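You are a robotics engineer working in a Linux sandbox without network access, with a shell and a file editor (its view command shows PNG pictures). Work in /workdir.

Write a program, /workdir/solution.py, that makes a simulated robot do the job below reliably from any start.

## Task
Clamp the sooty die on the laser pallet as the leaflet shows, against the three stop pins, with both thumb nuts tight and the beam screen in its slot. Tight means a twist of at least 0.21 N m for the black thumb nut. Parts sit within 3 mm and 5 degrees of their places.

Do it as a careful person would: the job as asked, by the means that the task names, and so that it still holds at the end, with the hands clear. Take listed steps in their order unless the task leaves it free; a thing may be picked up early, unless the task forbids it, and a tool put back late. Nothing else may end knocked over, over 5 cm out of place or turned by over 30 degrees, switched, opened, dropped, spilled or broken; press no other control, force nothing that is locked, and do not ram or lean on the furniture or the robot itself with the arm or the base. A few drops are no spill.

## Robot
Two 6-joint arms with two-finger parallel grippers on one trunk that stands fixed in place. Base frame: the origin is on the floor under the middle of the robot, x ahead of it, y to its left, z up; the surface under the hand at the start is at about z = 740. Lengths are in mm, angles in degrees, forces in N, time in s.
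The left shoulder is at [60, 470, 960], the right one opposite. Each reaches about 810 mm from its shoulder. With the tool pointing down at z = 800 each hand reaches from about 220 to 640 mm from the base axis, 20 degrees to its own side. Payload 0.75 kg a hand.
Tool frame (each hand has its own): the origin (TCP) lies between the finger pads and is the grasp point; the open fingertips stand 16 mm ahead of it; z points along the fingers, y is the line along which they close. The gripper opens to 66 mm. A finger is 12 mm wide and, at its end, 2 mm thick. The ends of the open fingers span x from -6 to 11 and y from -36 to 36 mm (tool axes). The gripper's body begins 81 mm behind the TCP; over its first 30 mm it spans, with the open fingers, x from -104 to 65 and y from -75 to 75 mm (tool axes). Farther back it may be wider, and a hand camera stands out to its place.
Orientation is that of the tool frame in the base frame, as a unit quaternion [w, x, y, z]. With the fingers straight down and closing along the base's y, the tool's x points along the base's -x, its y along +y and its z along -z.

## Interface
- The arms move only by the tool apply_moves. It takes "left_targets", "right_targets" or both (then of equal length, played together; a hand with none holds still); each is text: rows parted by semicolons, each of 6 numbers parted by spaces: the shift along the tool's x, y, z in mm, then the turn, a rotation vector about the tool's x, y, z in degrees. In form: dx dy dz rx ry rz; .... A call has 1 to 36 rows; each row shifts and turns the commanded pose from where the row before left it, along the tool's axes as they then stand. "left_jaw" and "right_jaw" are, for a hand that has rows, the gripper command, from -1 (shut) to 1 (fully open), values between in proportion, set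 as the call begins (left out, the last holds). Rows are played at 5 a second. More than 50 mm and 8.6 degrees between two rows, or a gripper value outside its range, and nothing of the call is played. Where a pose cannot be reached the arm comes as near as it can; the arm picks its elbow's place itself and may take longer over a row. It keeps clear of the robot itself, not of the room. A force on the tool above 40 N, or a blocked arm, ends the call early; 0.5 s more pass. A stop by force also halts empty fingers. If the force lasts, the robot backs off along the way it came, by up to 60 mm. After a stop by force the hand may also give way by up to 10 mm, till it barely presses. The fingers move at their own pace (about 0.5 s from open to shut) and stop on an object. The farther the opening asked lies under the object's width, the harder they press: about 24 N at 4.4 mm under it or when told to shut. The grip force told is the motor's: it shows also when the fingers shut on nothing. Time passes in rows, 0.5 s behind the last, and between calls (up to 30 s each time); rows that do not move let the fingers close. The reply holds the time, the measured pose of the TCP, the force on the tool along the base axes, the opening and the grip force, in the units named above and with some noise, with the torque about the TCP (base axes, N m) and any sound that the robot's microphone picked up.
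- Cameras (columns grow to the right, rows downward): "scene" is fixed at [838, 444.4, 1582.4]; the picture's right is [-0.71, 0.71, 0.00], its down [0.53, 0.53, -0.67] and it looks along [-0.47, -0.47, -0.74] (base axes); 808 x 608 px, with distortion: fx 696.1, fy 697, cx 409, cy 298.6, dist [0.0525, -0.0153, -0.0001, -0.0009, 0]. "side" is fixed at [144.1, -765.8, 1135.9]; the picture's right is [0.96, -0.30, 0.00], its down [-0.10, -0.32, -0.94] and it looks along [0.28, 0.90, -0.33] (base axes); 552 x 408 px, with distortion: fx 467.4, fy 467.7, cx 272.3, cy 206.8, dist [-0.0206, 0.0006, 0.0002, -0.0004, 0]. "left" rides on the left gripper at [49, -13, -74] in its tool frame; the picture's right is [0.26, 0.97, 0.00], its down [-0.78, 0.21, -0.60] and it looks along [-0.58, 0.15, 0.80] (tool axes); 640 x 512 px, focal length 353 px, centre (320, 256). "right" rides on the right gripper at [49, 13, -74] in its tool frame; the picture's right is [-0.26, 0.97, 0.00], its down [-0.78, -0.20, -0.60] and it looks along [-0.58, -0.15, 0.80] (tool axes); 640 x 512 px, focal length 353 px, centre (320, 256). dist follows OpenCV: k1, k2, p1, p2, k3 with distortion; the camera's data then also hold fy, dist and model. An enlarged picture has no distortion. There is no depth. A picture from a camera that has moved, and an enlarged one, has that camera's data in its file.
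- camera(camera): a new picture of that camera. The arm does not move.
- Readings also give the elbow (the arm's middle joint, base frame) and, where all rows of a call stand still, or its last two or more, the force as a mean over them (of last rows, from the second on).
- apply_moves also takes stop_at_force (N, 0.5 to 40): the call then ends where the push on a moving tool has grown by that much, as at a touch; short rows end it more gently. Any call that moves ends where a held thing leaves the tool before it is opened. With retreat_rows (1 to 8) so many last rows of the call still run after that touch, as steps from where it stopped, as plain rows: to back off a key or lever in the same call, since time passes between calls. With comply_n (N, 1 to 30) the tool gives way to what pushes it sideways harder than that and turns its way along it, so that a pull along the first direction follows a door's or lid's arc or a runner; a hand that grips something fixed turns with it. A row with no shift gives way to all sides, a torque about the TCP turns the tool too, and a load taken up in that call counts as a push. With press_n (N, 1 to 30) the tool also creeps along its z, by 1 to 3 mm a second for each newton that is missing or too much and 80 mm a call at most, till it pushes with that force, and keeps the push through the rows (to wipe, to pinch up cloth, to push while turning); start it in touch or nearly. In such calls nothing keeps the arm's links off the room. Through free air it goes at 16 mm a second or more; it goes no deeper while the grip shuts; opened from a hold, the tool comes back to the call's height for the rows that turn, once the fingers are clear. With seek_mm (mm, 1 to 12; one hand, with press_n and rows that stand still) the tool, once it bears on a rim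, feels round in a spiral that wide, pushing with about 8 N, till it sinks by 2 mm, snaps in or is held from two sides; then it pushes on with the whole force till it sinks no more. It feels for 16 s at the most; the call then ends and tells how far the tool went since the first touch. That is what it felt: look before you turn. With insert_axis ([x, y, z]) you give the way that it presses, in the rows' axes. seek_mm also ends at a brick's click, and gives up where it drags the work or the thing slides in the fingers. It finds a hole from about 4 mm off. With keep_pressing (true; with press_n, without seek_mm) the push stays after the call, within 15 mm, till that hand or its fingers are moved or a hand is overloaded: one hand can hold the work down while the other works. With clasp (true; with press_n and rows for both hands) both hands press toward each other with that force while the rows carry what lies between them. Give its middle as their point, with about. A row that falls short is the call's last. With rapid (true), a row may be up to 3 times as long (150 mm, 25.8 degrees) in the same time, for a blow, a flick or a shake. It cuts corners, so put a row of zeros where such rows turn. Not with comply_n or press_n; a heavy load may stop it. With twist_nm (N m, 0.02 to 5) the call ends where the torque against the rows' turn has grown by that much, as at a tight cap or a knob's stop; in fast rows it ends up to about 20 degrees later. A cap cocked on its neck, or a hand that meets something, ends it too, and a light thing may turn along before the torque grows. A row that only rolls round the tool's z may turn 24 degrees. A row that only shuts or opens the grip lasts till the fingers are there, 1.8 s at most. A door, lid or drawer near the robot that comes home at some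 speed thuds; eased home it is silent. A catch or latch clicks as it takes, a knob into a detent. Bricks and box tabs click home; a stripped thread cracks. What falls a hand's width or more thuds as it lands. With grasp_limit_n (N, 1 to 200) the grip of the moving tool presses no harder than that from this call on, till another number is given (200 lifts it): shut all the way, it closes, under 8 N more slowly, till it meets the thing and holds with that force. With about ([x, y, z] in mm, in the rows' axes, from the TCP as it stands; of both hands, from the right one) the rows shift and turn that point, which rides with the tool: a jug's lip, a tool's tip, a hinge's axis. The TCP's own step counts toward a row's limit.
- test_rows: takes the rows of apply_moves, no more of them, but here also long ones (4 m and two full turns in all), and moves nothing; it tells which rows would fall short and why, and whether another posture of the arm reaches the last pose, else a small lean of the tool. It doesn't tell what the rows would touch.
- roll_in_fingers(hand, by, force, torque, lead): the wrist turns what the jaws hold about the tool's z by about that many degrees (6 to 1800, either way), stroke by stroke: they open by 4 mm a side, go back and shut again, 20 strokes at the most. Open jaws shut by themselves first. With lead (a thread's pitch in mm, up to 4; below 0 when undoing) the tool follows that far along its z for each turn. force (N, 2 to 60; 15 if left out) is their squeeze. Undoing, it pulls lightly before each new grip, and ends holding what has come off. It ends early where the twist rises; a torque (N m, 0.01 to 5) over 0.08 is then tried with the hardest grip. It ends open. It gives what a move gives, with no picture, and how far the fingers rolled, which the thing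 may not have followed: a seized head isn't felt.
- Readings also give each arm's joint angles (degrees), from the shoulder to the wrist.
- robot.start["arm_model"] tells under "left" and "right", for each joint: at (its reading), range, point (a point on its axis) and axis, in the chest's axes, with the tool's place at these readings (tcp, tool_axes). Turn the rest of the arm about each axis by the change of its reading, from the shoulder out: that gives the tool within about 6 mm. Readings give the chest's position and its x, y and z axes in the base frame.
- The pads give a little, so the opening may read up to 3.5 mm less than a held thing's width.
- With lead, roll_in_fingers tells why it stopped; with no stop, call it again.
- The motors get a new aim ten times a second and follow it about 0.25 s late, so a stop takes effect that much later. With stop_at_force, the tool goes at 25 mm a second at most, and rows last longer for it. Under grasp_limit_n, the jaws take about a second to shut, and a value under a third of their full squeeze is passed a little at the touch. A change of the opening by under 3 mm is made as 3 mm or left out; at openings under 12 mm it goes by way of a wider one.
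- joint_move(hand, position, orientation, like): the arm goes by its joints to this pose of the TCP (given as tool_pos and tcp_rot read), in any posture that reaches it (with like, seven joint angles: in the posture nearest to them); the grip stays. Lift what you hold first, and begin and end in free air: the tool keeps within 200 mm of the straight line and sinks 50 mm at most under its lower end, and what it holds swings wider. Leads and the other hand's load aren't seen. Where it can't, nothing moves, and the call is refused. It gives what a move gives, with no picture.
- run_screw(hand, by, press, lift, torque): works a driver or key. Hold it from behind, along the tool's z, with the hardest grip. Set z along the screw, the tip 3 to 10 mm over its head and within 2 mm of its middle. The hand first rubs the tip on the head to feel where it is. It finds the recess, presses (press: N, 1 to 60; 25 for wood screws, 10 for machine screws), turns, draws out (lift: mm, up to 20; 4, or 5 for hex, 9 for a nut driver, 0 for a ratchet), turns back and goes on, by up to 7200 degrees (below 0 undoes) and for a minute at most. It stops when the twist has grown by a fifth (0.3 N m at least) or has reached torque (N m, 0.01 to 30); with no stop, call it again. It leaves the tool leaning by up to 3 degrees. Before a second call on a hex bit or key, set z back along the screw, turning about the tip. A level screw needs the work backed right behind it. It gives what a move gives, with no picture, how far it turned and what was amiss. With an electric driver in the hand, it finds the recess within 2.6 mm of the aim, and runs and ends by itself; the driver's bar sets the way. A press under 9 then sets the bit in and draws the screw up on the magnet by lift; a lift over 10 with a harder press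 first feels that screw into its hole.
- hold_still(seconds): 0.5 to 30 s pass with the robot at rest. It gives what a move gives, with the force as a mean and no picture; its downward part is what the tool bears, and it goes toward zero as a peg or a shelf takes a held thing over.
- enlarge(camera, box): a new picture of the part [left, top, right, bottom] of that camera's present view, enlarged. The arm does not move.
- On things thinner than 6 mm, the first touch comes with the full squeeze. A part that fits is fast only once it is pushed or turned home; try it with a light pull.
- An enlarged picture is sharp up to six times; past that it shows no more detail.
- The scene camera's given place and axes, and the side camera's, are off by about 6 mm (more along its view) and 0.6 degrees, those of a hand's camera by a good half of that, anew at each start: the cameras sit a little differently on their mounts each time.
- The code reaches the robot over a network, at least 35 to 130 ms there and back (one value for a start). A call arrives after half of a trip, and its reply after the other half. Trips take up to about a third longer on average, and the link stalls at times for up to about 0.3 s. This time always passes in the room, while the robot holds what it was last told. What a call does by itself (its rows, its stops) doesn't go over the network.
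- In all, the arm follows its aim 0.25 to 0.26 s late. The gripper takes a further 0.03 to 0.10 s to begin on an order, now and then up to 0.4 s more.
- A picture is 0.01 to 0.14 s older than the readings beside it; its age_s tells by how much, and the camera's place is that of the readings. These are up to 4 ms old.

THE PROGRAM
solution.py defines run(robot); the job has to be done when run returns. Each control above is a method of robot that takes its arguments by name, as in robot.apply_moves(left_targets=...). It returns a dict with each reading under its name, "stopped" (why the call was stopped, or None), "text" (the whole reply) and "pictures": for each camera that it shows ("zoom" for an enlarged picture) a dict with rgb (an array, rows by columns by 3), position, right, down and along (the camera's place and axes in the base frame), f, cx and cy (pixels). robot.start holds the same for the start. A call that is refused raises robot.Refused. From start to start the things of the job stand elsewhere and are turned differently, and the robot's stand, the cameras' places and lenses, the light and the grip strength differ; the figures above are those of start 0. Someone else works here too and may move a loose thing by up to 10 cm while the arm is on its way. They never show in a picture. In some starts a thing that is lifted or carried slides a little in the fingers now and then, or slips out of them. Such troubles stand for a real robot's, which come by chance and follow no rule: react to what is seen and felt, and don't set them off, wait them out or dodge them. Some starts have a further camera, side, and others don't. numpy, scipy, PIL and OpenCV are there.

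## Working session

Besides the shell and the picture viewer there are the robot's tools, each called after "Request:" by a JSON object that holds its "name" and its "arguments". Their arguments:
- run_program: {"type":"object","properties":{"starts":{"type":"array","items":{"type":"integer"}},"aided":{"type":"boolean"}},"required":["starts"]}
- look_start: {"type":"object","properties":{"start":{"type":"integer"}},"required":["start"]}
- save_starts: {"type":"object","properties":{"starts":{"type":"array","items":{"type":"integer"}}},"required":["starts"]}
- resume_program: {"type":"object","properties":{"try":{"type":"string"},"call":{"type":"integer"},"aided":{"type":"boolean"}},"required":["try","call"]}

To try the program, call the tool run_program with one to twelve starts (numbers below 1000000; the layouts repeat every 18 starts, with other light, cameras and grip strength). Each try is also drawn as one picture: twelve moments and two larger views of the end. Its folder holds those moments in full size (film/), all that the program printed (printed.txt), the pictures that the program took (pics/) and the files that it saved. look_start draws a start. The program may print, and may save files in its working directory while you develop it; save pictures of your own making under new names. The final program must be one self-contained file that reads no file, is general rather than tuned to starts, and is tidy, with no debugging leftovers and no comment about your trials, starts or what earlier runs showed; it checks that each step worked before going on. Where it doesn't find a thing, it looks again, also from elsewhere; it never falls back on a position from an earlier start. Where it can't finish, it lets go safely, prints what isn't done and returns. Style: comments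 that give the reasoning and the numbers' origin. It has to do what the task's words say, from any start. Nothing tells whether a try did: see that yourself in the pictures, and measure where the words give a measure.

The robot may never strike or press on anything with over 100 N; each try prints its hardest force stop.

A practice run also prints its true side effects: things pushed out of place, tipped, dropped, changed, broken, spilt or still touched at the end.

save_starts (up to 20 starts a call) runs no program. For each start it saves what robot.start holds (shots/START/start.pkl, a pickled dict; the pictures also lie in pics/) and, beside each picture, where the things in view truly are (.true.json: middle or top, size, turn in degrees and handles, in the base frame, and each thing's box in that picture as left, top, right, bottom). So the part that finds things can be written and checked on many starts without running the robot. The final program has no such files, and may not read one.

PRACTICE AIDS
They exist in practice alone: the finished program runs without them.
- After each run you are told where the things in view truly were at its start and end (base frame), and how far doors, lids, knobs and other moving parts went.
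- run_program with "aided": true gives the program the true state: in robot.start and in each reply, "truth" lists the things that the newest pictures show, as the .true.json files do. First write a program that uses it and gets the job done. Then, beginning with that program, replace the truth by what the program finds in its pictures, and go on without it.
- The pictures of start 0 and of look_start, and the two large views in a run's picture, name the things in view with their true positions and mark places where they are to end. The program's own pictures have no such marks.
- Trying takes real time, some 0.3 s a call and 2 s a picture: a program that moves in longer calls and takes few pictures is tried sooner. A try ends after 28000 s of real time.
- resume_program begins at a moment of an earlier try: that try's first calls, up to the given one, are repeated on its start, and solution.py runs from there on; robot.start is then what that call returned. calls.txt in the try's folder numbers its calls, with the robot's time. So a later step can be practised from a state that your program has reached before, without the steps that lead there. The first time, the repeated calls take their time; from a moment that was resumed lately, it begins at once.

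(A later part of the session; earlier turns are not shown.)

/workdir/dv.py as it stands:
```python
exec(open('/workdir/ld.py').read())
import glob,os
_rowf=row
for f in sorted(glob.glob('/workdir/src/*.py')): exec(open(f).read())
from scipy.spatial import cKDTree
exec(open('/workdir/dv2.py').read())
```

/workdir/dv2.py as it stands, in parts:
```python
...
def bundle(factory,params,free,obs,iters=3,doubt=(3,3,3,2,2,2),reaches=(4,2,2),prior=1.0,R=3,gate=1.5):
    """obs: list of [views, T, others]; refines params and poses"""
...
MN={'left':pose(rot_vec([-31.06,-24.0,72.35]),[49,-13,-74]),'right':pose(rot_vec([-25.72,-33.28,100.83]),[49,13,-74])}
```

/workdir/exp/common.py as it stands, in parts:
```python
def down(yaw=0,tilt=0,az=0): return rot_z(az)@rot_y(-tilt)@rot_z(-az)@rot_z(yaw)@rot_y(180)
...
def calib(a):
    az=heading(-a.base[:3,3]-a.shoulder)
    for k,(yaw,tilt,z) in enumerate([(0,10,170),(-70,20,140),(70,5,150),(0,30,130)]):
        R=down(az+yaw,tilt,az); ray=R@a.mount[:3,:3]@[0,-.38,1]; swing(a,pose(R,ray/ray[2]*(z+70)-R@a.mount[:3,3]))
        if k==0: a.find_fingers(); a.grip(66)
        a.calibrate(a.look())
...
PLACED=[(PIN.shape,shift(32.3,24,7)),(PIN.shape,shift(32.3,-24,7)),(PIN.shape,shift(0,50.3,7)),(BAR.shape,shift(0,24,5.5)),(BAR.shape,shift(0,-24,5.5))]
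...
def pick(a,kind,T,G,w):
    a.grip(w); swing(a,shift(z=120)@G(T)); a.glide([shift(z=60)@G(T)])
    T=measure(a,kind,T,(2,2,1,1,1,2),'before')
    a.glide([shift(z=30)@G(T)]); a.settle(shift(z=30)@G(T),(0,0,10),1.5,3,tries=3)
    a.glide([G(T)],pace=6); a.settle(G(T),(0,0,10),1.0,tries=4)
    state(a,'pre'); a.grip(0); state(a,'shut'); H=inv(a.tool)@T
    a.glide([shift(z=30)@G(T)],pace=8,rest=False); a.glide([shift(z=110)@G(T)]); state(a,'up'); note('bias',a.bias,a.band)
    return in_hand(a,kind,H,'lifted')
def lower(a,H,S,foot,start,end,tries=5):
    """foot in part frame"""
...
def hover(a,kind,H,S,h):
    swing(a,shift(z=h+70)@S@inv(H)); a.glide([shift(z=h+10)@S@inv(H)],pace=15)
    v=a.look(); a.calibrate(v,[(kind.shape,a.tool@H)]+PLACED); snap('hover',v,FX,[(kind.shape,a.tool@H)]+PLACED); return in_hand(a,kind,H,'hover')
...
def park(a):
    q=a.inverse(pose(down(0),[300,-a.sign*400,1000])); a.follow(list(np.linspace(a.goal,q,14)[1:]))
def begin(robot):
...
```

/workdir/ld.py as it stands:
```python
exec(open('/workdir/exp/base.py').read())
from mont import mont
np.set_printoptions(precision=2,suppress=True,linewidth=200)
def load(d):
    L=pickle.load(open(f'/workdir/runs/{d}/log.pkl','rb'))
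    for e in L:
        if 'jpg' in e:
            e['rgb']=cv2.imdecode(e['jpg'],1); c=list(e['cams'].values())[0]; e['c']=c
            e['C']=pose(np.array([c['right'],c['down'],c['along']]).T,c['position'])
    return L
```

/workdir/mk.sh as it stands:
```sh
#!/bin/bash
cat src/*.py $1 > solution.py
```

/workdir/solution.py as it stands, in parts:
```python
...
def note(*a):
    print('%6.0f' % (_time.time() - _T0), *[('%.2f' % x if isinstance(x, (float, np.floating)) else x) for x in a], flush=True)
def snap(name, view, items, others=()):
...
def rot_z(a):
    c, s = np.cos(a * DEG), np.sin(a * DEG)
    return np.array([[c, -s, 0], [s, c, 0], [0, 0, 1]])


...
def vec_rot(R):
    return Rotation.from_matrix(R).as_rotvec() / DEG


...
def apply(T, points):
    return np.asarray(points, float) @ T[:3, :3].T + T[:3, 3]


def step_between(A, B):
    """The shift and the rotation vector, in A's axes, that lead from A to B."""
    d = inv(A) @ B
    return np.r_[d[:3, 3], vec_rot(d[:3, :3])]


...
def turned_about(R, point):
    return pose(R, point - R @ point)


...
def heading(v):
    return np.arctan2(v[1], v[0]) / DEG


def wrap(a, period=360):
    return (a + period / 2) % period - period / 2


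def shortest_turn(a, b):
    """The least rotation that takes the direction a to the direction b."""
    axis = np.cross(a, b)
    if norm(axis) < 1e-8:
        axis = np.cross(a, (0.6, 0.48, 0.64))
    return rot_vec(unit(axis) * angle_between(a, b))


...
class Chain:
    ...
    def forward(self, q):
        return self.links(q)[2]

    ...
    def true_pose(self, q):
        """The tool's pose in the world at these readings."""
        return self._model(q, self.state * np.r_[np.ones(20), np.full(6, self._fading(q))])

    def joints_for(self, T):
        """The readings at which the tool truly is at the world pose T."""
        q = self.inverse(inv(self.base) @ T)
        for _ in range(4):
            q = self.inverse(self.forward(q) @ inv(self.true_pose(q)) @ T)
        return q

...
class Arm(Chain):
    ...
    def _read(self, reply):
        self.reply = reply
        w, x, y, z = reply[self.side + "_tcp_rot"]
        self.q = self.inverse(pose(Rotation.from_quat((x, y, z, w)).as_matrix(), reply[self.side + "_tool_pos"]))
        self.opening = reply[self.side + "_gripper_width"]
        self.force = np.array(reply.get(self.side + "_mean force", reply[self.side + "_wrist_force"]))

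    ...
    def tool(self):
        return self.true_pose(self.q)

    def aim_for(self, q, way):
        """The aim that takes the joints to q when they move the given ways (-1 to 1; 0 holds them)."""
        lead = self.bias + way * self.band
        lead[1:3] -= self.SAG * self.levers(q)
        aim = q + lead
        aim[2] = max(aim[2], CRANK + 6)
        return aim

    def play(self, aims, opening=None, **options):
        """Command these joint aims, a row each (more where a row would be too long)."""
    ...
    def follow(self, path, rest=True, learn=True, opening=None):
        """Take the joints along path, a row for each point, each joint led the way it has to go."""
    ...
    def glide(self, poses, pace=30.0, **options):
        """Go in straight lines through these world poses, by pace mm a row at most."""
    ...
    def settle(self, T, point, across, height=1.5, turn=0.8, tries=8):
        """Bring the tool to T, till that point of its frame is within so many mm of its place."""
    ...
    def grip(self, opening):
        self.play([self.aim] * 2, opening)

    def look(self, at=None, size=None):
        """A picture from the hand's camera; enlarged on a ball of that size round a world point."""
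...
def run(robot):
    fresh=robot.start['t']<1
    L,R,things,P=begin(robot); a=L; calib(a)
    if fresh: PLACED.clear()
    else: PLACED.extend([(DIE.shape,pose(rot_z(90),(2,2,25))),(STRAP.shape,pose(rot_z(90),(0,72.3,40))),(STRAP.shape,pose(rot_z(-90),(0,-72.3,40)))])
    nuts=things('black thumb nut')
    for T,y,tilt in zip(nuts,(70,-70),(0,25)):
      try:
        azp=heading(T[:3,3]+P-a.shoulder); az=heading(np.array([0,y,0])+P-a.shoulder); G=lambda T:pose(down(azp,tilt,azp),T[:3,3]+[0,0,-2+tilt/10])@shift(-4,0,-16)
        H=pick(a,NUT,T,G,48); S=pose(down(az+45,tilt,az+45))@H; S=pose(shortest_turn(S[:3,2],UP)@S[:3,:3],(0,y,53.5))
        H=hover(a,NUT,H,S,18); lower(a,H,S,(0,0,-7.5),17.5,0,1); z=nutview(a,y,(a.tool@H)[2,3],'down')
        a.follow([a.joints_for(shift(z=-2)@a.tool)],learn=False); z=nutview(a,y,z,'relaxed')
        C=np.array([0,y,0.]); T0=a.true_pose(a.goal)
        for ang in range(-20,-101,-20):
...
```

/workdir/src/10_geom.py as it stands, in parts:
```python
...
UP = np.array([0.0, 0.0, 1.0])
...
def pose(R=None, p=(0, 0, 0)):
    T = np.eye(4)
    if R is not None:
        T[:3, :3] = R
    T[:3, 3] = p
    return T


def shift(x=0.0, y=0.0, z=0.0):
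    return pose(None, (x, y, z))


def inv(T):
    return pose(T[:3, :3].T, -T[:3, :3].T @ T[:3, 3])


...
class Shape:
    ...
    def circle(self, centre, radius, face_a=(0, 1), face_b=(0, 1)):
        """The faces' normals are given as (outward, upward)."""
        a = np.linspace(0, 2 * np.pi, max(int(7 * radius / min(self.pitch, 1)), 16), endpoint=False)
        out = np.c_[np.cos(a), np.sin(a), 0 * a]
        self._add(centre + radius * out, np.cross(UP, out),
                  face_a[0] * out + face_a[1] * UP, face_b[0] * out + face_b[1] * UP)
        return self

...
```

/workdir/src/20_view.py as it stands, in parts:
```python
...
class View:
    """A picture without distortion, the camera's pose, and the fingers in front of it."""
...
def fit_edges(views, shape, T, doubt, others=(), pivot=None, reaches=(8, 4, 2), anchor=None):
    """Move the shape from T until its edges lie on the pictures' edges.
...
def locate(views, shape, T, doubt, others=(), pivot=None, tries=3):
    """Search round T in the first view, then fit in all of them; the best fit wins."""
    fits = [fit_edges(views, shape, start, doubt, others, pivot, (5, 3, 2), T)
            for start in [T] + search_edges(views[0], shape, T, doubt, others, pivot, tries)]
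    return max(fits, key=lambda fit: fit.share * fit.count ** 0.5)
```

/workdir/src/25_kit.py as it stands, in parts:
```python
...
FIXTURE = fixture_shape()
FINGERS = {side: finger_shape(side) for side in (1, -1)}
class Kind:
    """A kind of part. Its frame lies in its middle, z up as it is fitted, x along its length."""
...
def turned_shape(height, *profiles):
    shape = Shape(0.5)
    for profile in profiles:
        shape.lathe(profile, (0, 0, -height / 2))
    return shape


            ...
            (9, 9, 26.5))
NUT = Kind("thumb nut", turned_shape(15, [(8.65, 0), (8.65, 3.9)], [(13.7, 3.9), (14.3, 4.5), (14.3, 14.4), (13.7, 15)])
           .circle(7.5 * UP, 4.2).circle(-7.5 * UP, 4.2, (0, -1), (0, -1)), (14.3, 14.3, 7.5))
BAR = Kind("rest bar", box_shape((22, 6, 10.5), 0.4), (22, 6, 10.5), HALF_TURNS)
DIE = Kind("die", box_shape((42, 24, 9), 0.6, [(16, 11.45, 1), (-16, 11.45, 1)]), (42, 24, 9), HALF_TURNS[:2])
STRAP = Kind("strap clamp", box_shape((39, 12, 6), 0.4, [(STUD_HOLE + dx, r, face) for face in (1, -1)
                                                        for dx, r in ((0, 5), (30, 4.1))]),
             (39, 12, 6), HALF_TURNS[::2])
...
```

View /workdir/pics/m.png

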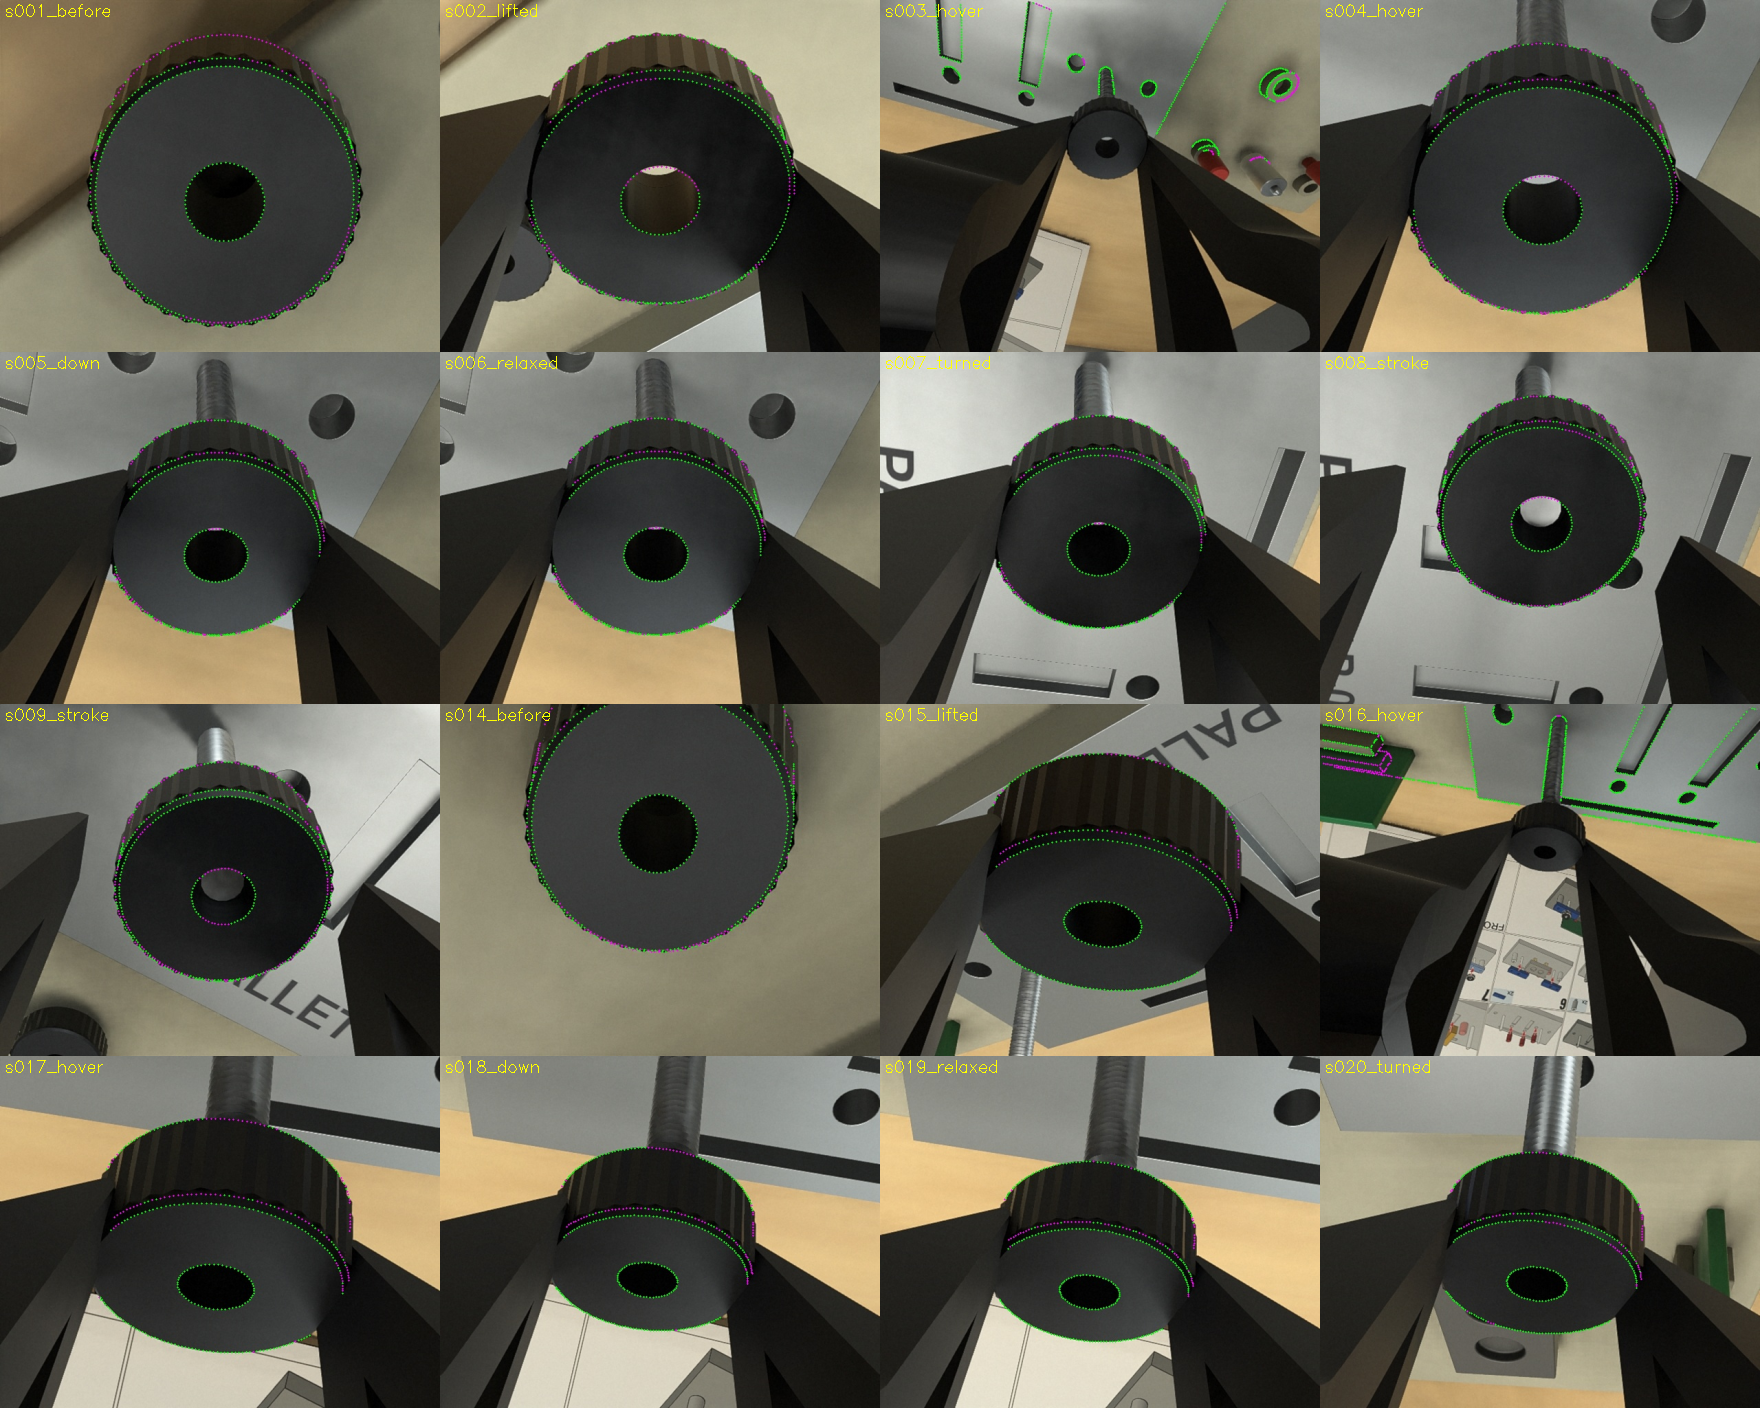

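```bash
cd /workdir; cat runs/010_start3/pics/026_zoom.json | head -c 600; echo; cat >> dv2.py <<'E'
import json
def pview(path):
    c=json.load(open(path+'.json')); c['rgb']=cv2.imread(path+'.png')[:,:,::-1].copy(); return View(c)
E
cat > t14.py <<'E'
exec(open('/workdir/dv.py').read())
P=np.array([424,80,772.]); d='runs/010_start3/pics/'
def nut(rt=14.0,rk=14.6,rh=4.3,zk=14.4,z0=4.0):
    s=turned_shape(15,[(8.85,0),(8.85,z0)],[(rk,z0+0.5),(rk,zk),(rt,15)]); return s.circle(7.5*UP,rh)
obs=[]
for w,z,T in (('025_left','026_zoom',shift(271-424,218-80,-12.5)),('137_left','138_zoom',shift(313-424,136-80,-12.5))):
    v=pview(d+w); zz=pview(d+z); v.camera=shift(*-P)@v.stated
    v.fingers=[(s,inv(MN['left'])@shift(2,side*24,-5)) for side,s in FINGERS.items()]
    f=locate([v],FIXTURE,np.eye(4),(10,10,10,3,3,3),(),v.camera,tries=6); f=fit_edges([v],FIXTURE,f.pose,(5,5,5,2,2,2),(),v.camera); print(f.share,f.count,np.sqrt(np.diag(f.spread)))
    v.camera=inv(f.pose)@v.camera; zz.camera=v.camera
    for sh in (NUT.shape,nut()):
        f=locate([zz],sh,T,(3,3,4,2,2,1)); print(' ',f.share,f.count,f.pose[:3,3])
    obs.append([[zz],shift(*f.pose[:2,3],-12.5),(),(3,3,.01,.3,.3,1)])
print(bundle(nut,dict(rt=14.0,rk=14.6,rh=4.3,zk=14.4,z0=4.0),['rt','rk','rh'],obs,R=4,gate=3))
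E
python t14.py
```

```text
{"position": [236.5, 252.6, 905.3], "right": [0.5706, 0.82, -0.046], "down": [0.6912, -0.4491, 0.5662], "along": [0.4436, -0.3549, -0.823], "f": 1750.7, "cx": 322.5, "cy": 853.8, "age_s": 0.028}
0.9207807118254879 802 [0.26 0.3  0.29 0.07 0.07 0.05]
  0.7237569060773481 393 [-153.25  138.71  -10.23]
  0.7114695340501792 397 [-152.66  138.23  -12.7 ]
0.9018691588785047 772 [0.36 0.33 0.09 0.07 0.08 0.07]
  0.7612612612612613 338 [-112.2   57.1   -9.9]
  0.7632743362831859 345 [-111.07   56.12  -12.38]
rms 0.816 n 902 {'rt': 14.0, 'rk': 14.6, 'rh': 4.33}
sd [0.01 0.01 0.01]
{'rt': np.float64(13.995297558504506), 'rk': np.float64(14.601656571968588), 'rh': np.float64(4.331377208517921), 'zk': 14.4, 'z0': 4.0}
```

```bash
cd /workdir; python - <<'E'
s=open('src/25_kit.py').read()
i=s.index('NUT = Kind'); j=s.index('BAR = Kind')
s=s[:i]+'''NUT = Kind("thumb nut", turned_shape(15, [(8.85, 0), (8.85, 4)], [(14, 4), (14.6, 4.6), (14.6, 14.4), (14, 15)])
           .circle(7.5 * UP, 4.3).circle(-7.5 * UP, 4.3, (0, -1), (0, -1)), (14.6, 14.6, 7.5))
'''+s[j:]
open('src/25_kit.py','w').write(s)
E
cat > exp/e7b.py <<'E'
def tq(a): return np.array(a.reply[a.side+'_torque'])
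def nutview(a,y,z0,tag):
    z=a.look(np.array([0,y,z0]),60); T=shift(0,y,z0)
    f=locate([z],NUT.shape,T,(1.5,1.5,4,3,3,1),PLACED); note('nut',tag,f.share,f.count,f.pose[:3,3],f.pose[:3,2],'tool',a.tool[:3,3],'F',a.force,'T',tq(a)); snap(tag,z,[(NUT.shape,f.pose)],PLACED); return f.pose[2,3]
def resync(a):
    T=a.forward(a.q); qq=Rotation.from_matrix(T[:3,:3]).as_quat(); q=a.q
    a._read(a.robot.joint_move(hand=a.side,position=[float(x) for x in T[:3,3]],orientation=[float(x) for x in qq[[3,0,1,2]]])); a.aim=q; a.goal=a.q; note('resync',a.q-q)
def run(robot):
    L,R,things,P=begin(robot); a=L; calib(a)
    PLACED.extend([(DIE.shape,pose(rot_z(90),(2,2,25))),(STRAP.shape,pose(rot_z(90),(0,72.3,40))),(STRAP.shape,pose(rot_z(-90),(0,-72.3,40)))])
    nuts=things('black thumb nut')
    for T,y,tilt in zip(nuts,(70,-70),(0,25)):
      try:
        azp=heading(T[:3,3]+P-a.shoulder); az=heading(np.array([0,y,0])+P-a.shoulder); G=lambda T:pose(down(azp,tilt,azp),T[:3,3]+[0,0,-2+tilt/10])@shift(-4,0,-16)
        H=pick(a,NUT,T,G,48); S=pose(down(az+20,tilt,az+20))@H; S=pose(shortest_turn(S[:3,2],UP)@S[:3,:3],(0,y,53.5))
        H=hover(a,NUT,H,S,18); ok=lower(a,H,S,(0,0,-7.5),17.5,12,5); z=nutview(a,y,(a.tool@H)[2,3],'down')
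        a.follow([a.q],learn=False); a.grip(40); z=nutview(a,y,z-3,'open')
        C=np.array([0,y,0.]); half=135 if tilt==0 else 55
        def back(z,frm):
            T0=pose(down(az+half,tilt,az+half),(0,y,z-1+tilt/10))@shift(-4,0,-16)
            a.follow([a.joints_for(turned_about(rot_z(x),C)@T0) for x in np.linspace(frm,0,int(abs(frm)/7.5)+2)]); a.settle(T0,(4,0,12),1.5,1.5,tries=2); return T0
        frm=-(half-20)
        for k in range(40):
            T0=back(z,frm); frm=-2*half
            path=[a.joints_for(shift(z=x/360*1.25)@turned_about(rot_z(x),C)@T0) for x in np.linspace(0,-2*half,int(2*half/7.7)+1)[1:]]
            a.grip(0); stop=False
            try: a.play([a.aim_for(q,np.sign(q-p)*(np.abs(q-p)>.1)) for p,q in zip([a.q]+path,path)],twist_nm=0.25); a.goal=path[-1]
            except Trouble as e: stop=True; note(e,a.reply['text'][:400].replace('\n',' | '))
            note('stroke',k,apply(a.tool,(4,0,16)),step_between(a.true_pose(a.goal),a.tool)[3:],a.force,tq(a),a.opening,a.q)
            if stop:
                q=a.q; a.play([a.aim]*3); note('held',a.q-q,tq(a)); a.grip(40); note('opened',a.q-q,tq(a)); resync(a); frm=wrap(heading(a.tool[:3,1])-heading(T0[:3,1])+half)-half
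            else: a.grip(40)
            if k%3==0 or stop: z=nutview(a,y,z,'stroke')
            else: z-=2*half/360*1.25
            z=max(z,53)
            if stop and z<54.5: break
        T0=back(z,frm); a.grip(0)
        for x in (-1,-2,-3,-4,-6,-8,-11,-14,-18,-24,-30,-38,-46):
            a.follow([a.joints_for(turned_about(rot_z(x),C)@T0)],rest=False,learn=False); note('try',x,vec_rot(a.tool[:3,:3]@a.true_pose(a.goal)[:3,:3].T),a.force,tq(a),a.opening,a.reply['left_gripper_force'],[k for k in a.reply if 'sound' in k or 'heard' in k])
        note(a.reply['text'][:300]); a.grip(40); nutview(a,y,z,'end')
        a.glide([shift(z=70)@a.tool])
      except Trouble as e: note(e); a.grip(44); a.glide([shift(z=70)@a.tool])
    park(a)
E
cat exp/common.py exp/e7b.py > exp/e7.py; ./mk.sh exp/e7.py; python -m pyflakes solution.py 2>/dev/null | head
```

```text
(no output)
```

Request:
{"name": "resume_program", "arguments": {"try": "009_start0", "call": 517, "aided": true}}

```text
start 0: the program crashed; ended at 701 s after 1 calls; force stops 0; side effects: none; picture: runs/011_start0/film.png
truly, at the start (base frame, mm): stop pin middle [491.0, 292.0, 771.0], turned -36.0 degrees; stop pin middle [424.0, 274.0, 771.0], turned -54.0 degrees; stop pin middle [462.0, 203.0, 771.0], turned -90.0 degrees; sooty die middle [399.0, -154.0, 761.0], turned 73.0 degrees; rest bar middle [454.0, 337.0, 762.0], turned -117.0 degrees; heel post middle [427.0, 237.0, 779.0], turned -55.0 degrees; strap clamp middle [310.0, -65.0, 766.0], turned -90.0 degrees; rest bar middle [355.0, 389.0, 750.0], turned 165.0 degrees; heel post middle [390.0, 359.0, 767.0], turned 8.0 degrees; strap clamp middle [310.0, -198.0, 766.0], turned -90.0 degrees; beam screen middle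 [472.0, -198.0, 787.0], turned -90.0 degrees; black thumb nut middle [274.0, 183.0, 759.0], turned -128.0 degrees; black thumb nut middle [325.0, 90.0, 759.0], turned -14.0 degrees; laser pallet middle [424.0, 30.0, 794.0], turned -90.0 degrees; cream kit board middle [382.0, 30.0, 754.0], turned -90.0 degrees
truly, at the end (base frame, mm): stop pin middle [458.0, 54.0, 780.0], turned -56.0 degrees; stop pin middle [458.0, 6.0, 780.0], turned -79.0 degrees; stop pin middle [425.0, 81.0, 780.0], turned -147.0 degrees; sooty die middle [427.0, 32.0, 797.0], turned 90.0 degrees; rest bar middle [425.0, 5.0, 777.0], turned -90.0 degrees; heel post middle [425.0, -70.0, 787.0], turned -113.0 degrees; strap clamp middle [426.0, 101.0, 812.0], turned 90.0 degrees; rest bar middle [425.0, 53.0, 777.0], turned -90.0 degrees; heel post middle [425.0, 129.0, 787.0], turned -43.0 degrees; strap clamp middle [425.0, -42.0, 812.0], turned -90.0 degrees; beam screen middle [472.0, -198.0, 787.0], turned -90.0 degrees; black thumb nut middle [274.0, 183.0, 759.0], turned -128.0 degrees; black thumb nut middle [325.0, 90.0, 759.0], turned -14.0 degrees; blue t-shirt middle [593.0, -471.0, 786.0], its own corners (two of the hem, then the upper outer ends) [[636.0, -373.0, 742.0], [618.0, -405.0, 741.0], [554.0, -374.0, 771.0], [568.0, -375.0, 744.0]], the middle of its top edge [572.0, -529.0, 819.0], 12% lying open
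   589 ['stop pin', 'stop pin', 'stop pin', 'sooty die', 'rest bar', 'heel post', 'strap clamp', 'rest bar', 'heel post', 'strap clamp', 'beam screen', 'black thumb nut', 'black thumb nut', 'blue t-shirt']
Traceback (most recent call last):
  File "solution.py", line 900, in run
    L,R,things,P=begin(robot); a=L; calib(a)
                 ~~~~~^^^^^^^
  File "solution.py", line 882, in begin
    P=np.array([t for t in r['truth'] if t['name']=='laser pallet'][0]['centre']); P[2]=772
               ~~~~~~~~~~~~~~~~~~~~~~~~~~~~~~~~~~~~~~~~~~~~~~~~~~~~^^^
IndexError: list index out of range
```

```bash
cd /workdir; d=$(ls -d runs/*_start0 | tail -1); grep -v -e settle -e snap -e calibrate $d/printed.txt | cut -c1-420
```

```text
   589 ['stop pin', 'stop pin', 'stop pin', 'sooty die', 'rest bar', 'heel post', 'strap clamp', 'rest bar', 'heel post', 'strap clamp', 'beam screen', 'black thumb nut', 'black thumb nut', 'blue t-shirt']
Traceback (most recent call last):
  File "solution.py", line 900, in run
    L,R,things,P=begin(robot); a=L; calib(a)
                 ~~~~~^^^^^^^
  File "solution.py", line 882, in begin
    P=np.array([t for t in r['truth'] if t['name']=='laser pallet'][0]['centre']); P[2]=772
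               ~~~~~~~~~~~~~~~~~~~~~~~~~~~~~~~~~~~~~~~~~~~~~~~~~~~~^^^
IndexError: list index out of range
```

```bash
cd /workdir; sed -i "s/P=np.array(\[t for t in r\['truth'\] if t\['name'\]=='laser pallet'\]\[0\]\['centre'\]); P\[2\]=772/P=np.array([424,30,772.])/" exp/common.py; grep -n "P=np" exp/common.py; cat exp/common.py exp/e7b.py > exp/e7.py; ./mk.sh exp/e7.py
```

```text
3:    tr=robot.start['truth']; P=np.array([t for t in tr if t['name']=='laser pallet'][0]['centre']); P[2]=772
67:    P=np.array([424,30,772.])
```

Request:
{"name": "resume_program", "arguments": {"try": "009_start0", "call": 517, "aided": true}}

```text
start 0: the program ran to its end; ended at 1327 s after 299 calls; force stops 0; side effects: none; picture: runs/012_start0/film.png
truly, at the start (base frame, mm): stop pin middle [491.0, 292.0, 771.0], turned -36.0 degrees; stop pin middle [424.0, 274.0, 771.0], turned -54.0 degrees; stop pin middle [462.0, 203.0, 771.0], turned -90.0 degrees; sooty die middle [399.0, -154.0, 761.0], turned 73.0 degrees; rest bar middle [454.0, 337.0, 762.0], turned -117.0 degrees; heel post middle [427.0, 237.0, 779.0], turned -55.0 degrees; strap clamp middle [310.0, -65.0, 766.0], turned -90.0 degrees; rest bar middle [355.0, 389.0, 750.0], turned 165.0 degrees; heel post middle [390.0, 359.0, 767.0], turned 8.0 degrees; strap clamp middle [310.0, -198.0, 766.0], turned -90.0 degrees; beam screen middle [472.0, -198.0, 787.0], turned -90.0 degrees; black thumb nut middle [274.0, 183.0, 759.0], turned -128.0 degrees; black thumb nut middle [325.0, 90.0, 759.0], turned -14.0 degrees; laser pallet middle [424.0, 30.0, 794.0], turned -90.0 degrees; cream kit board middle [382.0, 30.0, 754.0], turned -90.0 degrees
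truly, at the end (base frame, mm): stop pin middle [458.0, 54.0, 779.0], turned -57.0 degrees; stop pin middle [457.0, 6.0, 779.0], turned -79.0 degrees; stop pin middle [426.0, 82.0, 781.0], turned -148.0 degrees; sooty die middle [426.0, 33.0, 797.0], turned 89.0 degrees; rest bar middle [424.0, 6.0, 777.0], turned -90.0 degrees; heel post middle [424.0, -69.0, 786.0], turned -114.0 degrees; strap clamp middle [425.0, 102.0, 812.0], turned 90.0 degrees; rest bar middle [424.0, 54.0, 777.0], turned -90.0 degrees; heel post middle [425.0, 130.0, 787.0], turned -43.0 degrees; strap clamp middle [425.0, -42.0, 812.0], turned -93.0 degrees; beam screen middle [472.0, -198.0, 787.0], turned -90.0 degrees; black thumb nut middle [424.0, 100.0, 825.0], turned 4.0 degrees; black thumb nut middle [425.0, -40.0, 825.0], turned -37.0 degrees; blue t-shirt middle [593.0, -471.0, 786.0], its own corners (two of the hem, then the upper outer ends) [[636.0, -373.0, 742.0], [618.0, -405.0, 741.0], [554.0, -374.0, 771.0], [568.0, -375.0, 744.0]], the middle of its top edge [572.0, -529.0, 819.0], 12% lying open
84, -0.094] | left_wrist_force: [-3.5, 4.6, 0.3] | left_torque: [-0.25, -0.04, -0.23] | left_gripper_width: 26.5 | left_gripper_force: 23.9 | left_joint angles: [55.3, 45.4, 0.0, 65.3, -3.0, 44.0, 7.0] | left_elbow: [205.9, 260.0, 1128.1] | right_tool_pos: [299.0, -400.0, 996.6] | right_tcp_rot: [-0.006, 0.0, 1.0, -0.003] | right_wrist_f
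  1285 stroke 19 [ -1.92 -68.46  52.64] [0. 0. 0.] [-3.5  4.6  0.3] [-0.25 -0.04 -0.23] 26.50 [55.24 45.47 65.23 -2.99 44.09  6.95]
  1290 held [ 0.06 -0.07  0.17 -0.21 -0.18  0.45] [-0.17 -0.17 -0.08]
  1293 opened [ 0.09 -0.05  0.07 -0.66 -0.17  1.89] [ 0.15  0.17 -0.01]
  1295 resync [ 0.01  0.33  0.03 -0.14  0.11 -0.01]
  1298 nut stroke 0.65 321 [ -0.37 -69.62  54.1 ] [ 0.01 -0.    1.  ] tool [ -3.03 -64.8   65.21] F [-0.2 -0.9  5.3] T [ 0.13 -0.01  0.03]
  1298 snap 25 stroke
  1307 settle left [0.5  0.47 0.62] 0.53 [ 0.11 -0.52  1.25 -0.34 -1.1   0.54]
  1315 try -1 [ 0.1  -0.08  0.1 ] [  6.8 -15.7  -0.4] [0.11 0.01 0.11] 26.50 23.50 []
  1319 try -2 [-0.16  0.06  0.19] [  8.1 -15.2  -0.5] [0.16 0.08 0.14] 26.50 24.20 []
  1323 try -3 [-0.35 -0.14  0.43] [  7.4 -14.6   0.3] [0.13 0.1  0.19] 26.50 24.60 []
  1327 try -4 [-0.37  0.22  0.58] [  7.5 -15.2  -0.8] [0.04 0.01 0.27] 26.50 23.90 []
  1331 try -6 [-0.41  0.01  1.14] [  8.7 -15.9  -0.7] [0.12 0.08 0.4 ] 26.50 23.90 []
  1336 try -8 [-0.51  0.28  1.08] [  8.4 -15.2  -0.5] [0.2  0.09 0.41] 26.50 23.60 []
  1339 try -11 [-0.25  0.54  1.52] [  6.3 -14.7  -0.7] [ 0.09 -0.02  0.47] 26.50 24.30 []
  1343 try -14 [-0.46  0.35  1.71] [  5.4 -11.7   0.3] [0.2  0.03 0.52] 26.50 23.70 []
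  1347 try -18 [-0.63  0.4   1.82] [  7.1 -14.2  -1.2] [ 0.14 -0.04  0.55] 26.50 24.20 []
  1350 try -24 [-0.4   0.32  1.46] [  5.9 -13.    0. ] [0.15 0.01 0.43] 27.30 24.40 []
  1354 try -30 [-0.26  0.05  1.13] [  5.6 -11.6  -1.3] [0.11 0.08 0.38] 27.90 24.20 []
  1358 try -38 [-0.13  0.13  0.82] [  5.6 -11.3  -0.1] [0.11 0.12 0.22] 28.30 24.30 []
  1361 try -46 [0.33 0.14 0.23] [  5.8 -10.5  -0.4] [0.18 0.09 0.13] 28.10 23.70 []
  1361 t: 1318.8
left_tool_pos: [421.0, -38.1, 843.9]
left_tcp_rot: [0.202, 0.381, 0.898, -0.087]
left_wrist_force: [5.8, -10.5, -0.4]
left_torque: [0.18, 0.09, 0.13]
left_gripper_width: 28.1
left_gripper_force: 23.7
left_joint angles: [55.9, 45.8, 0.0, 64.1, -5.7, 45.1, 13.0]
left_elbow: [204.0, 257.9, 11
  1368 nut end 0.55 275 [ -0.71 -69.37  54.48] [ 0.01 -0.01  1.  ] tool [ -1.86 -67.03  70.47] F [  5.8  -10.03  -1.4 ] T [0.15 0.1  0.03]
  1368 snap 26 end
```

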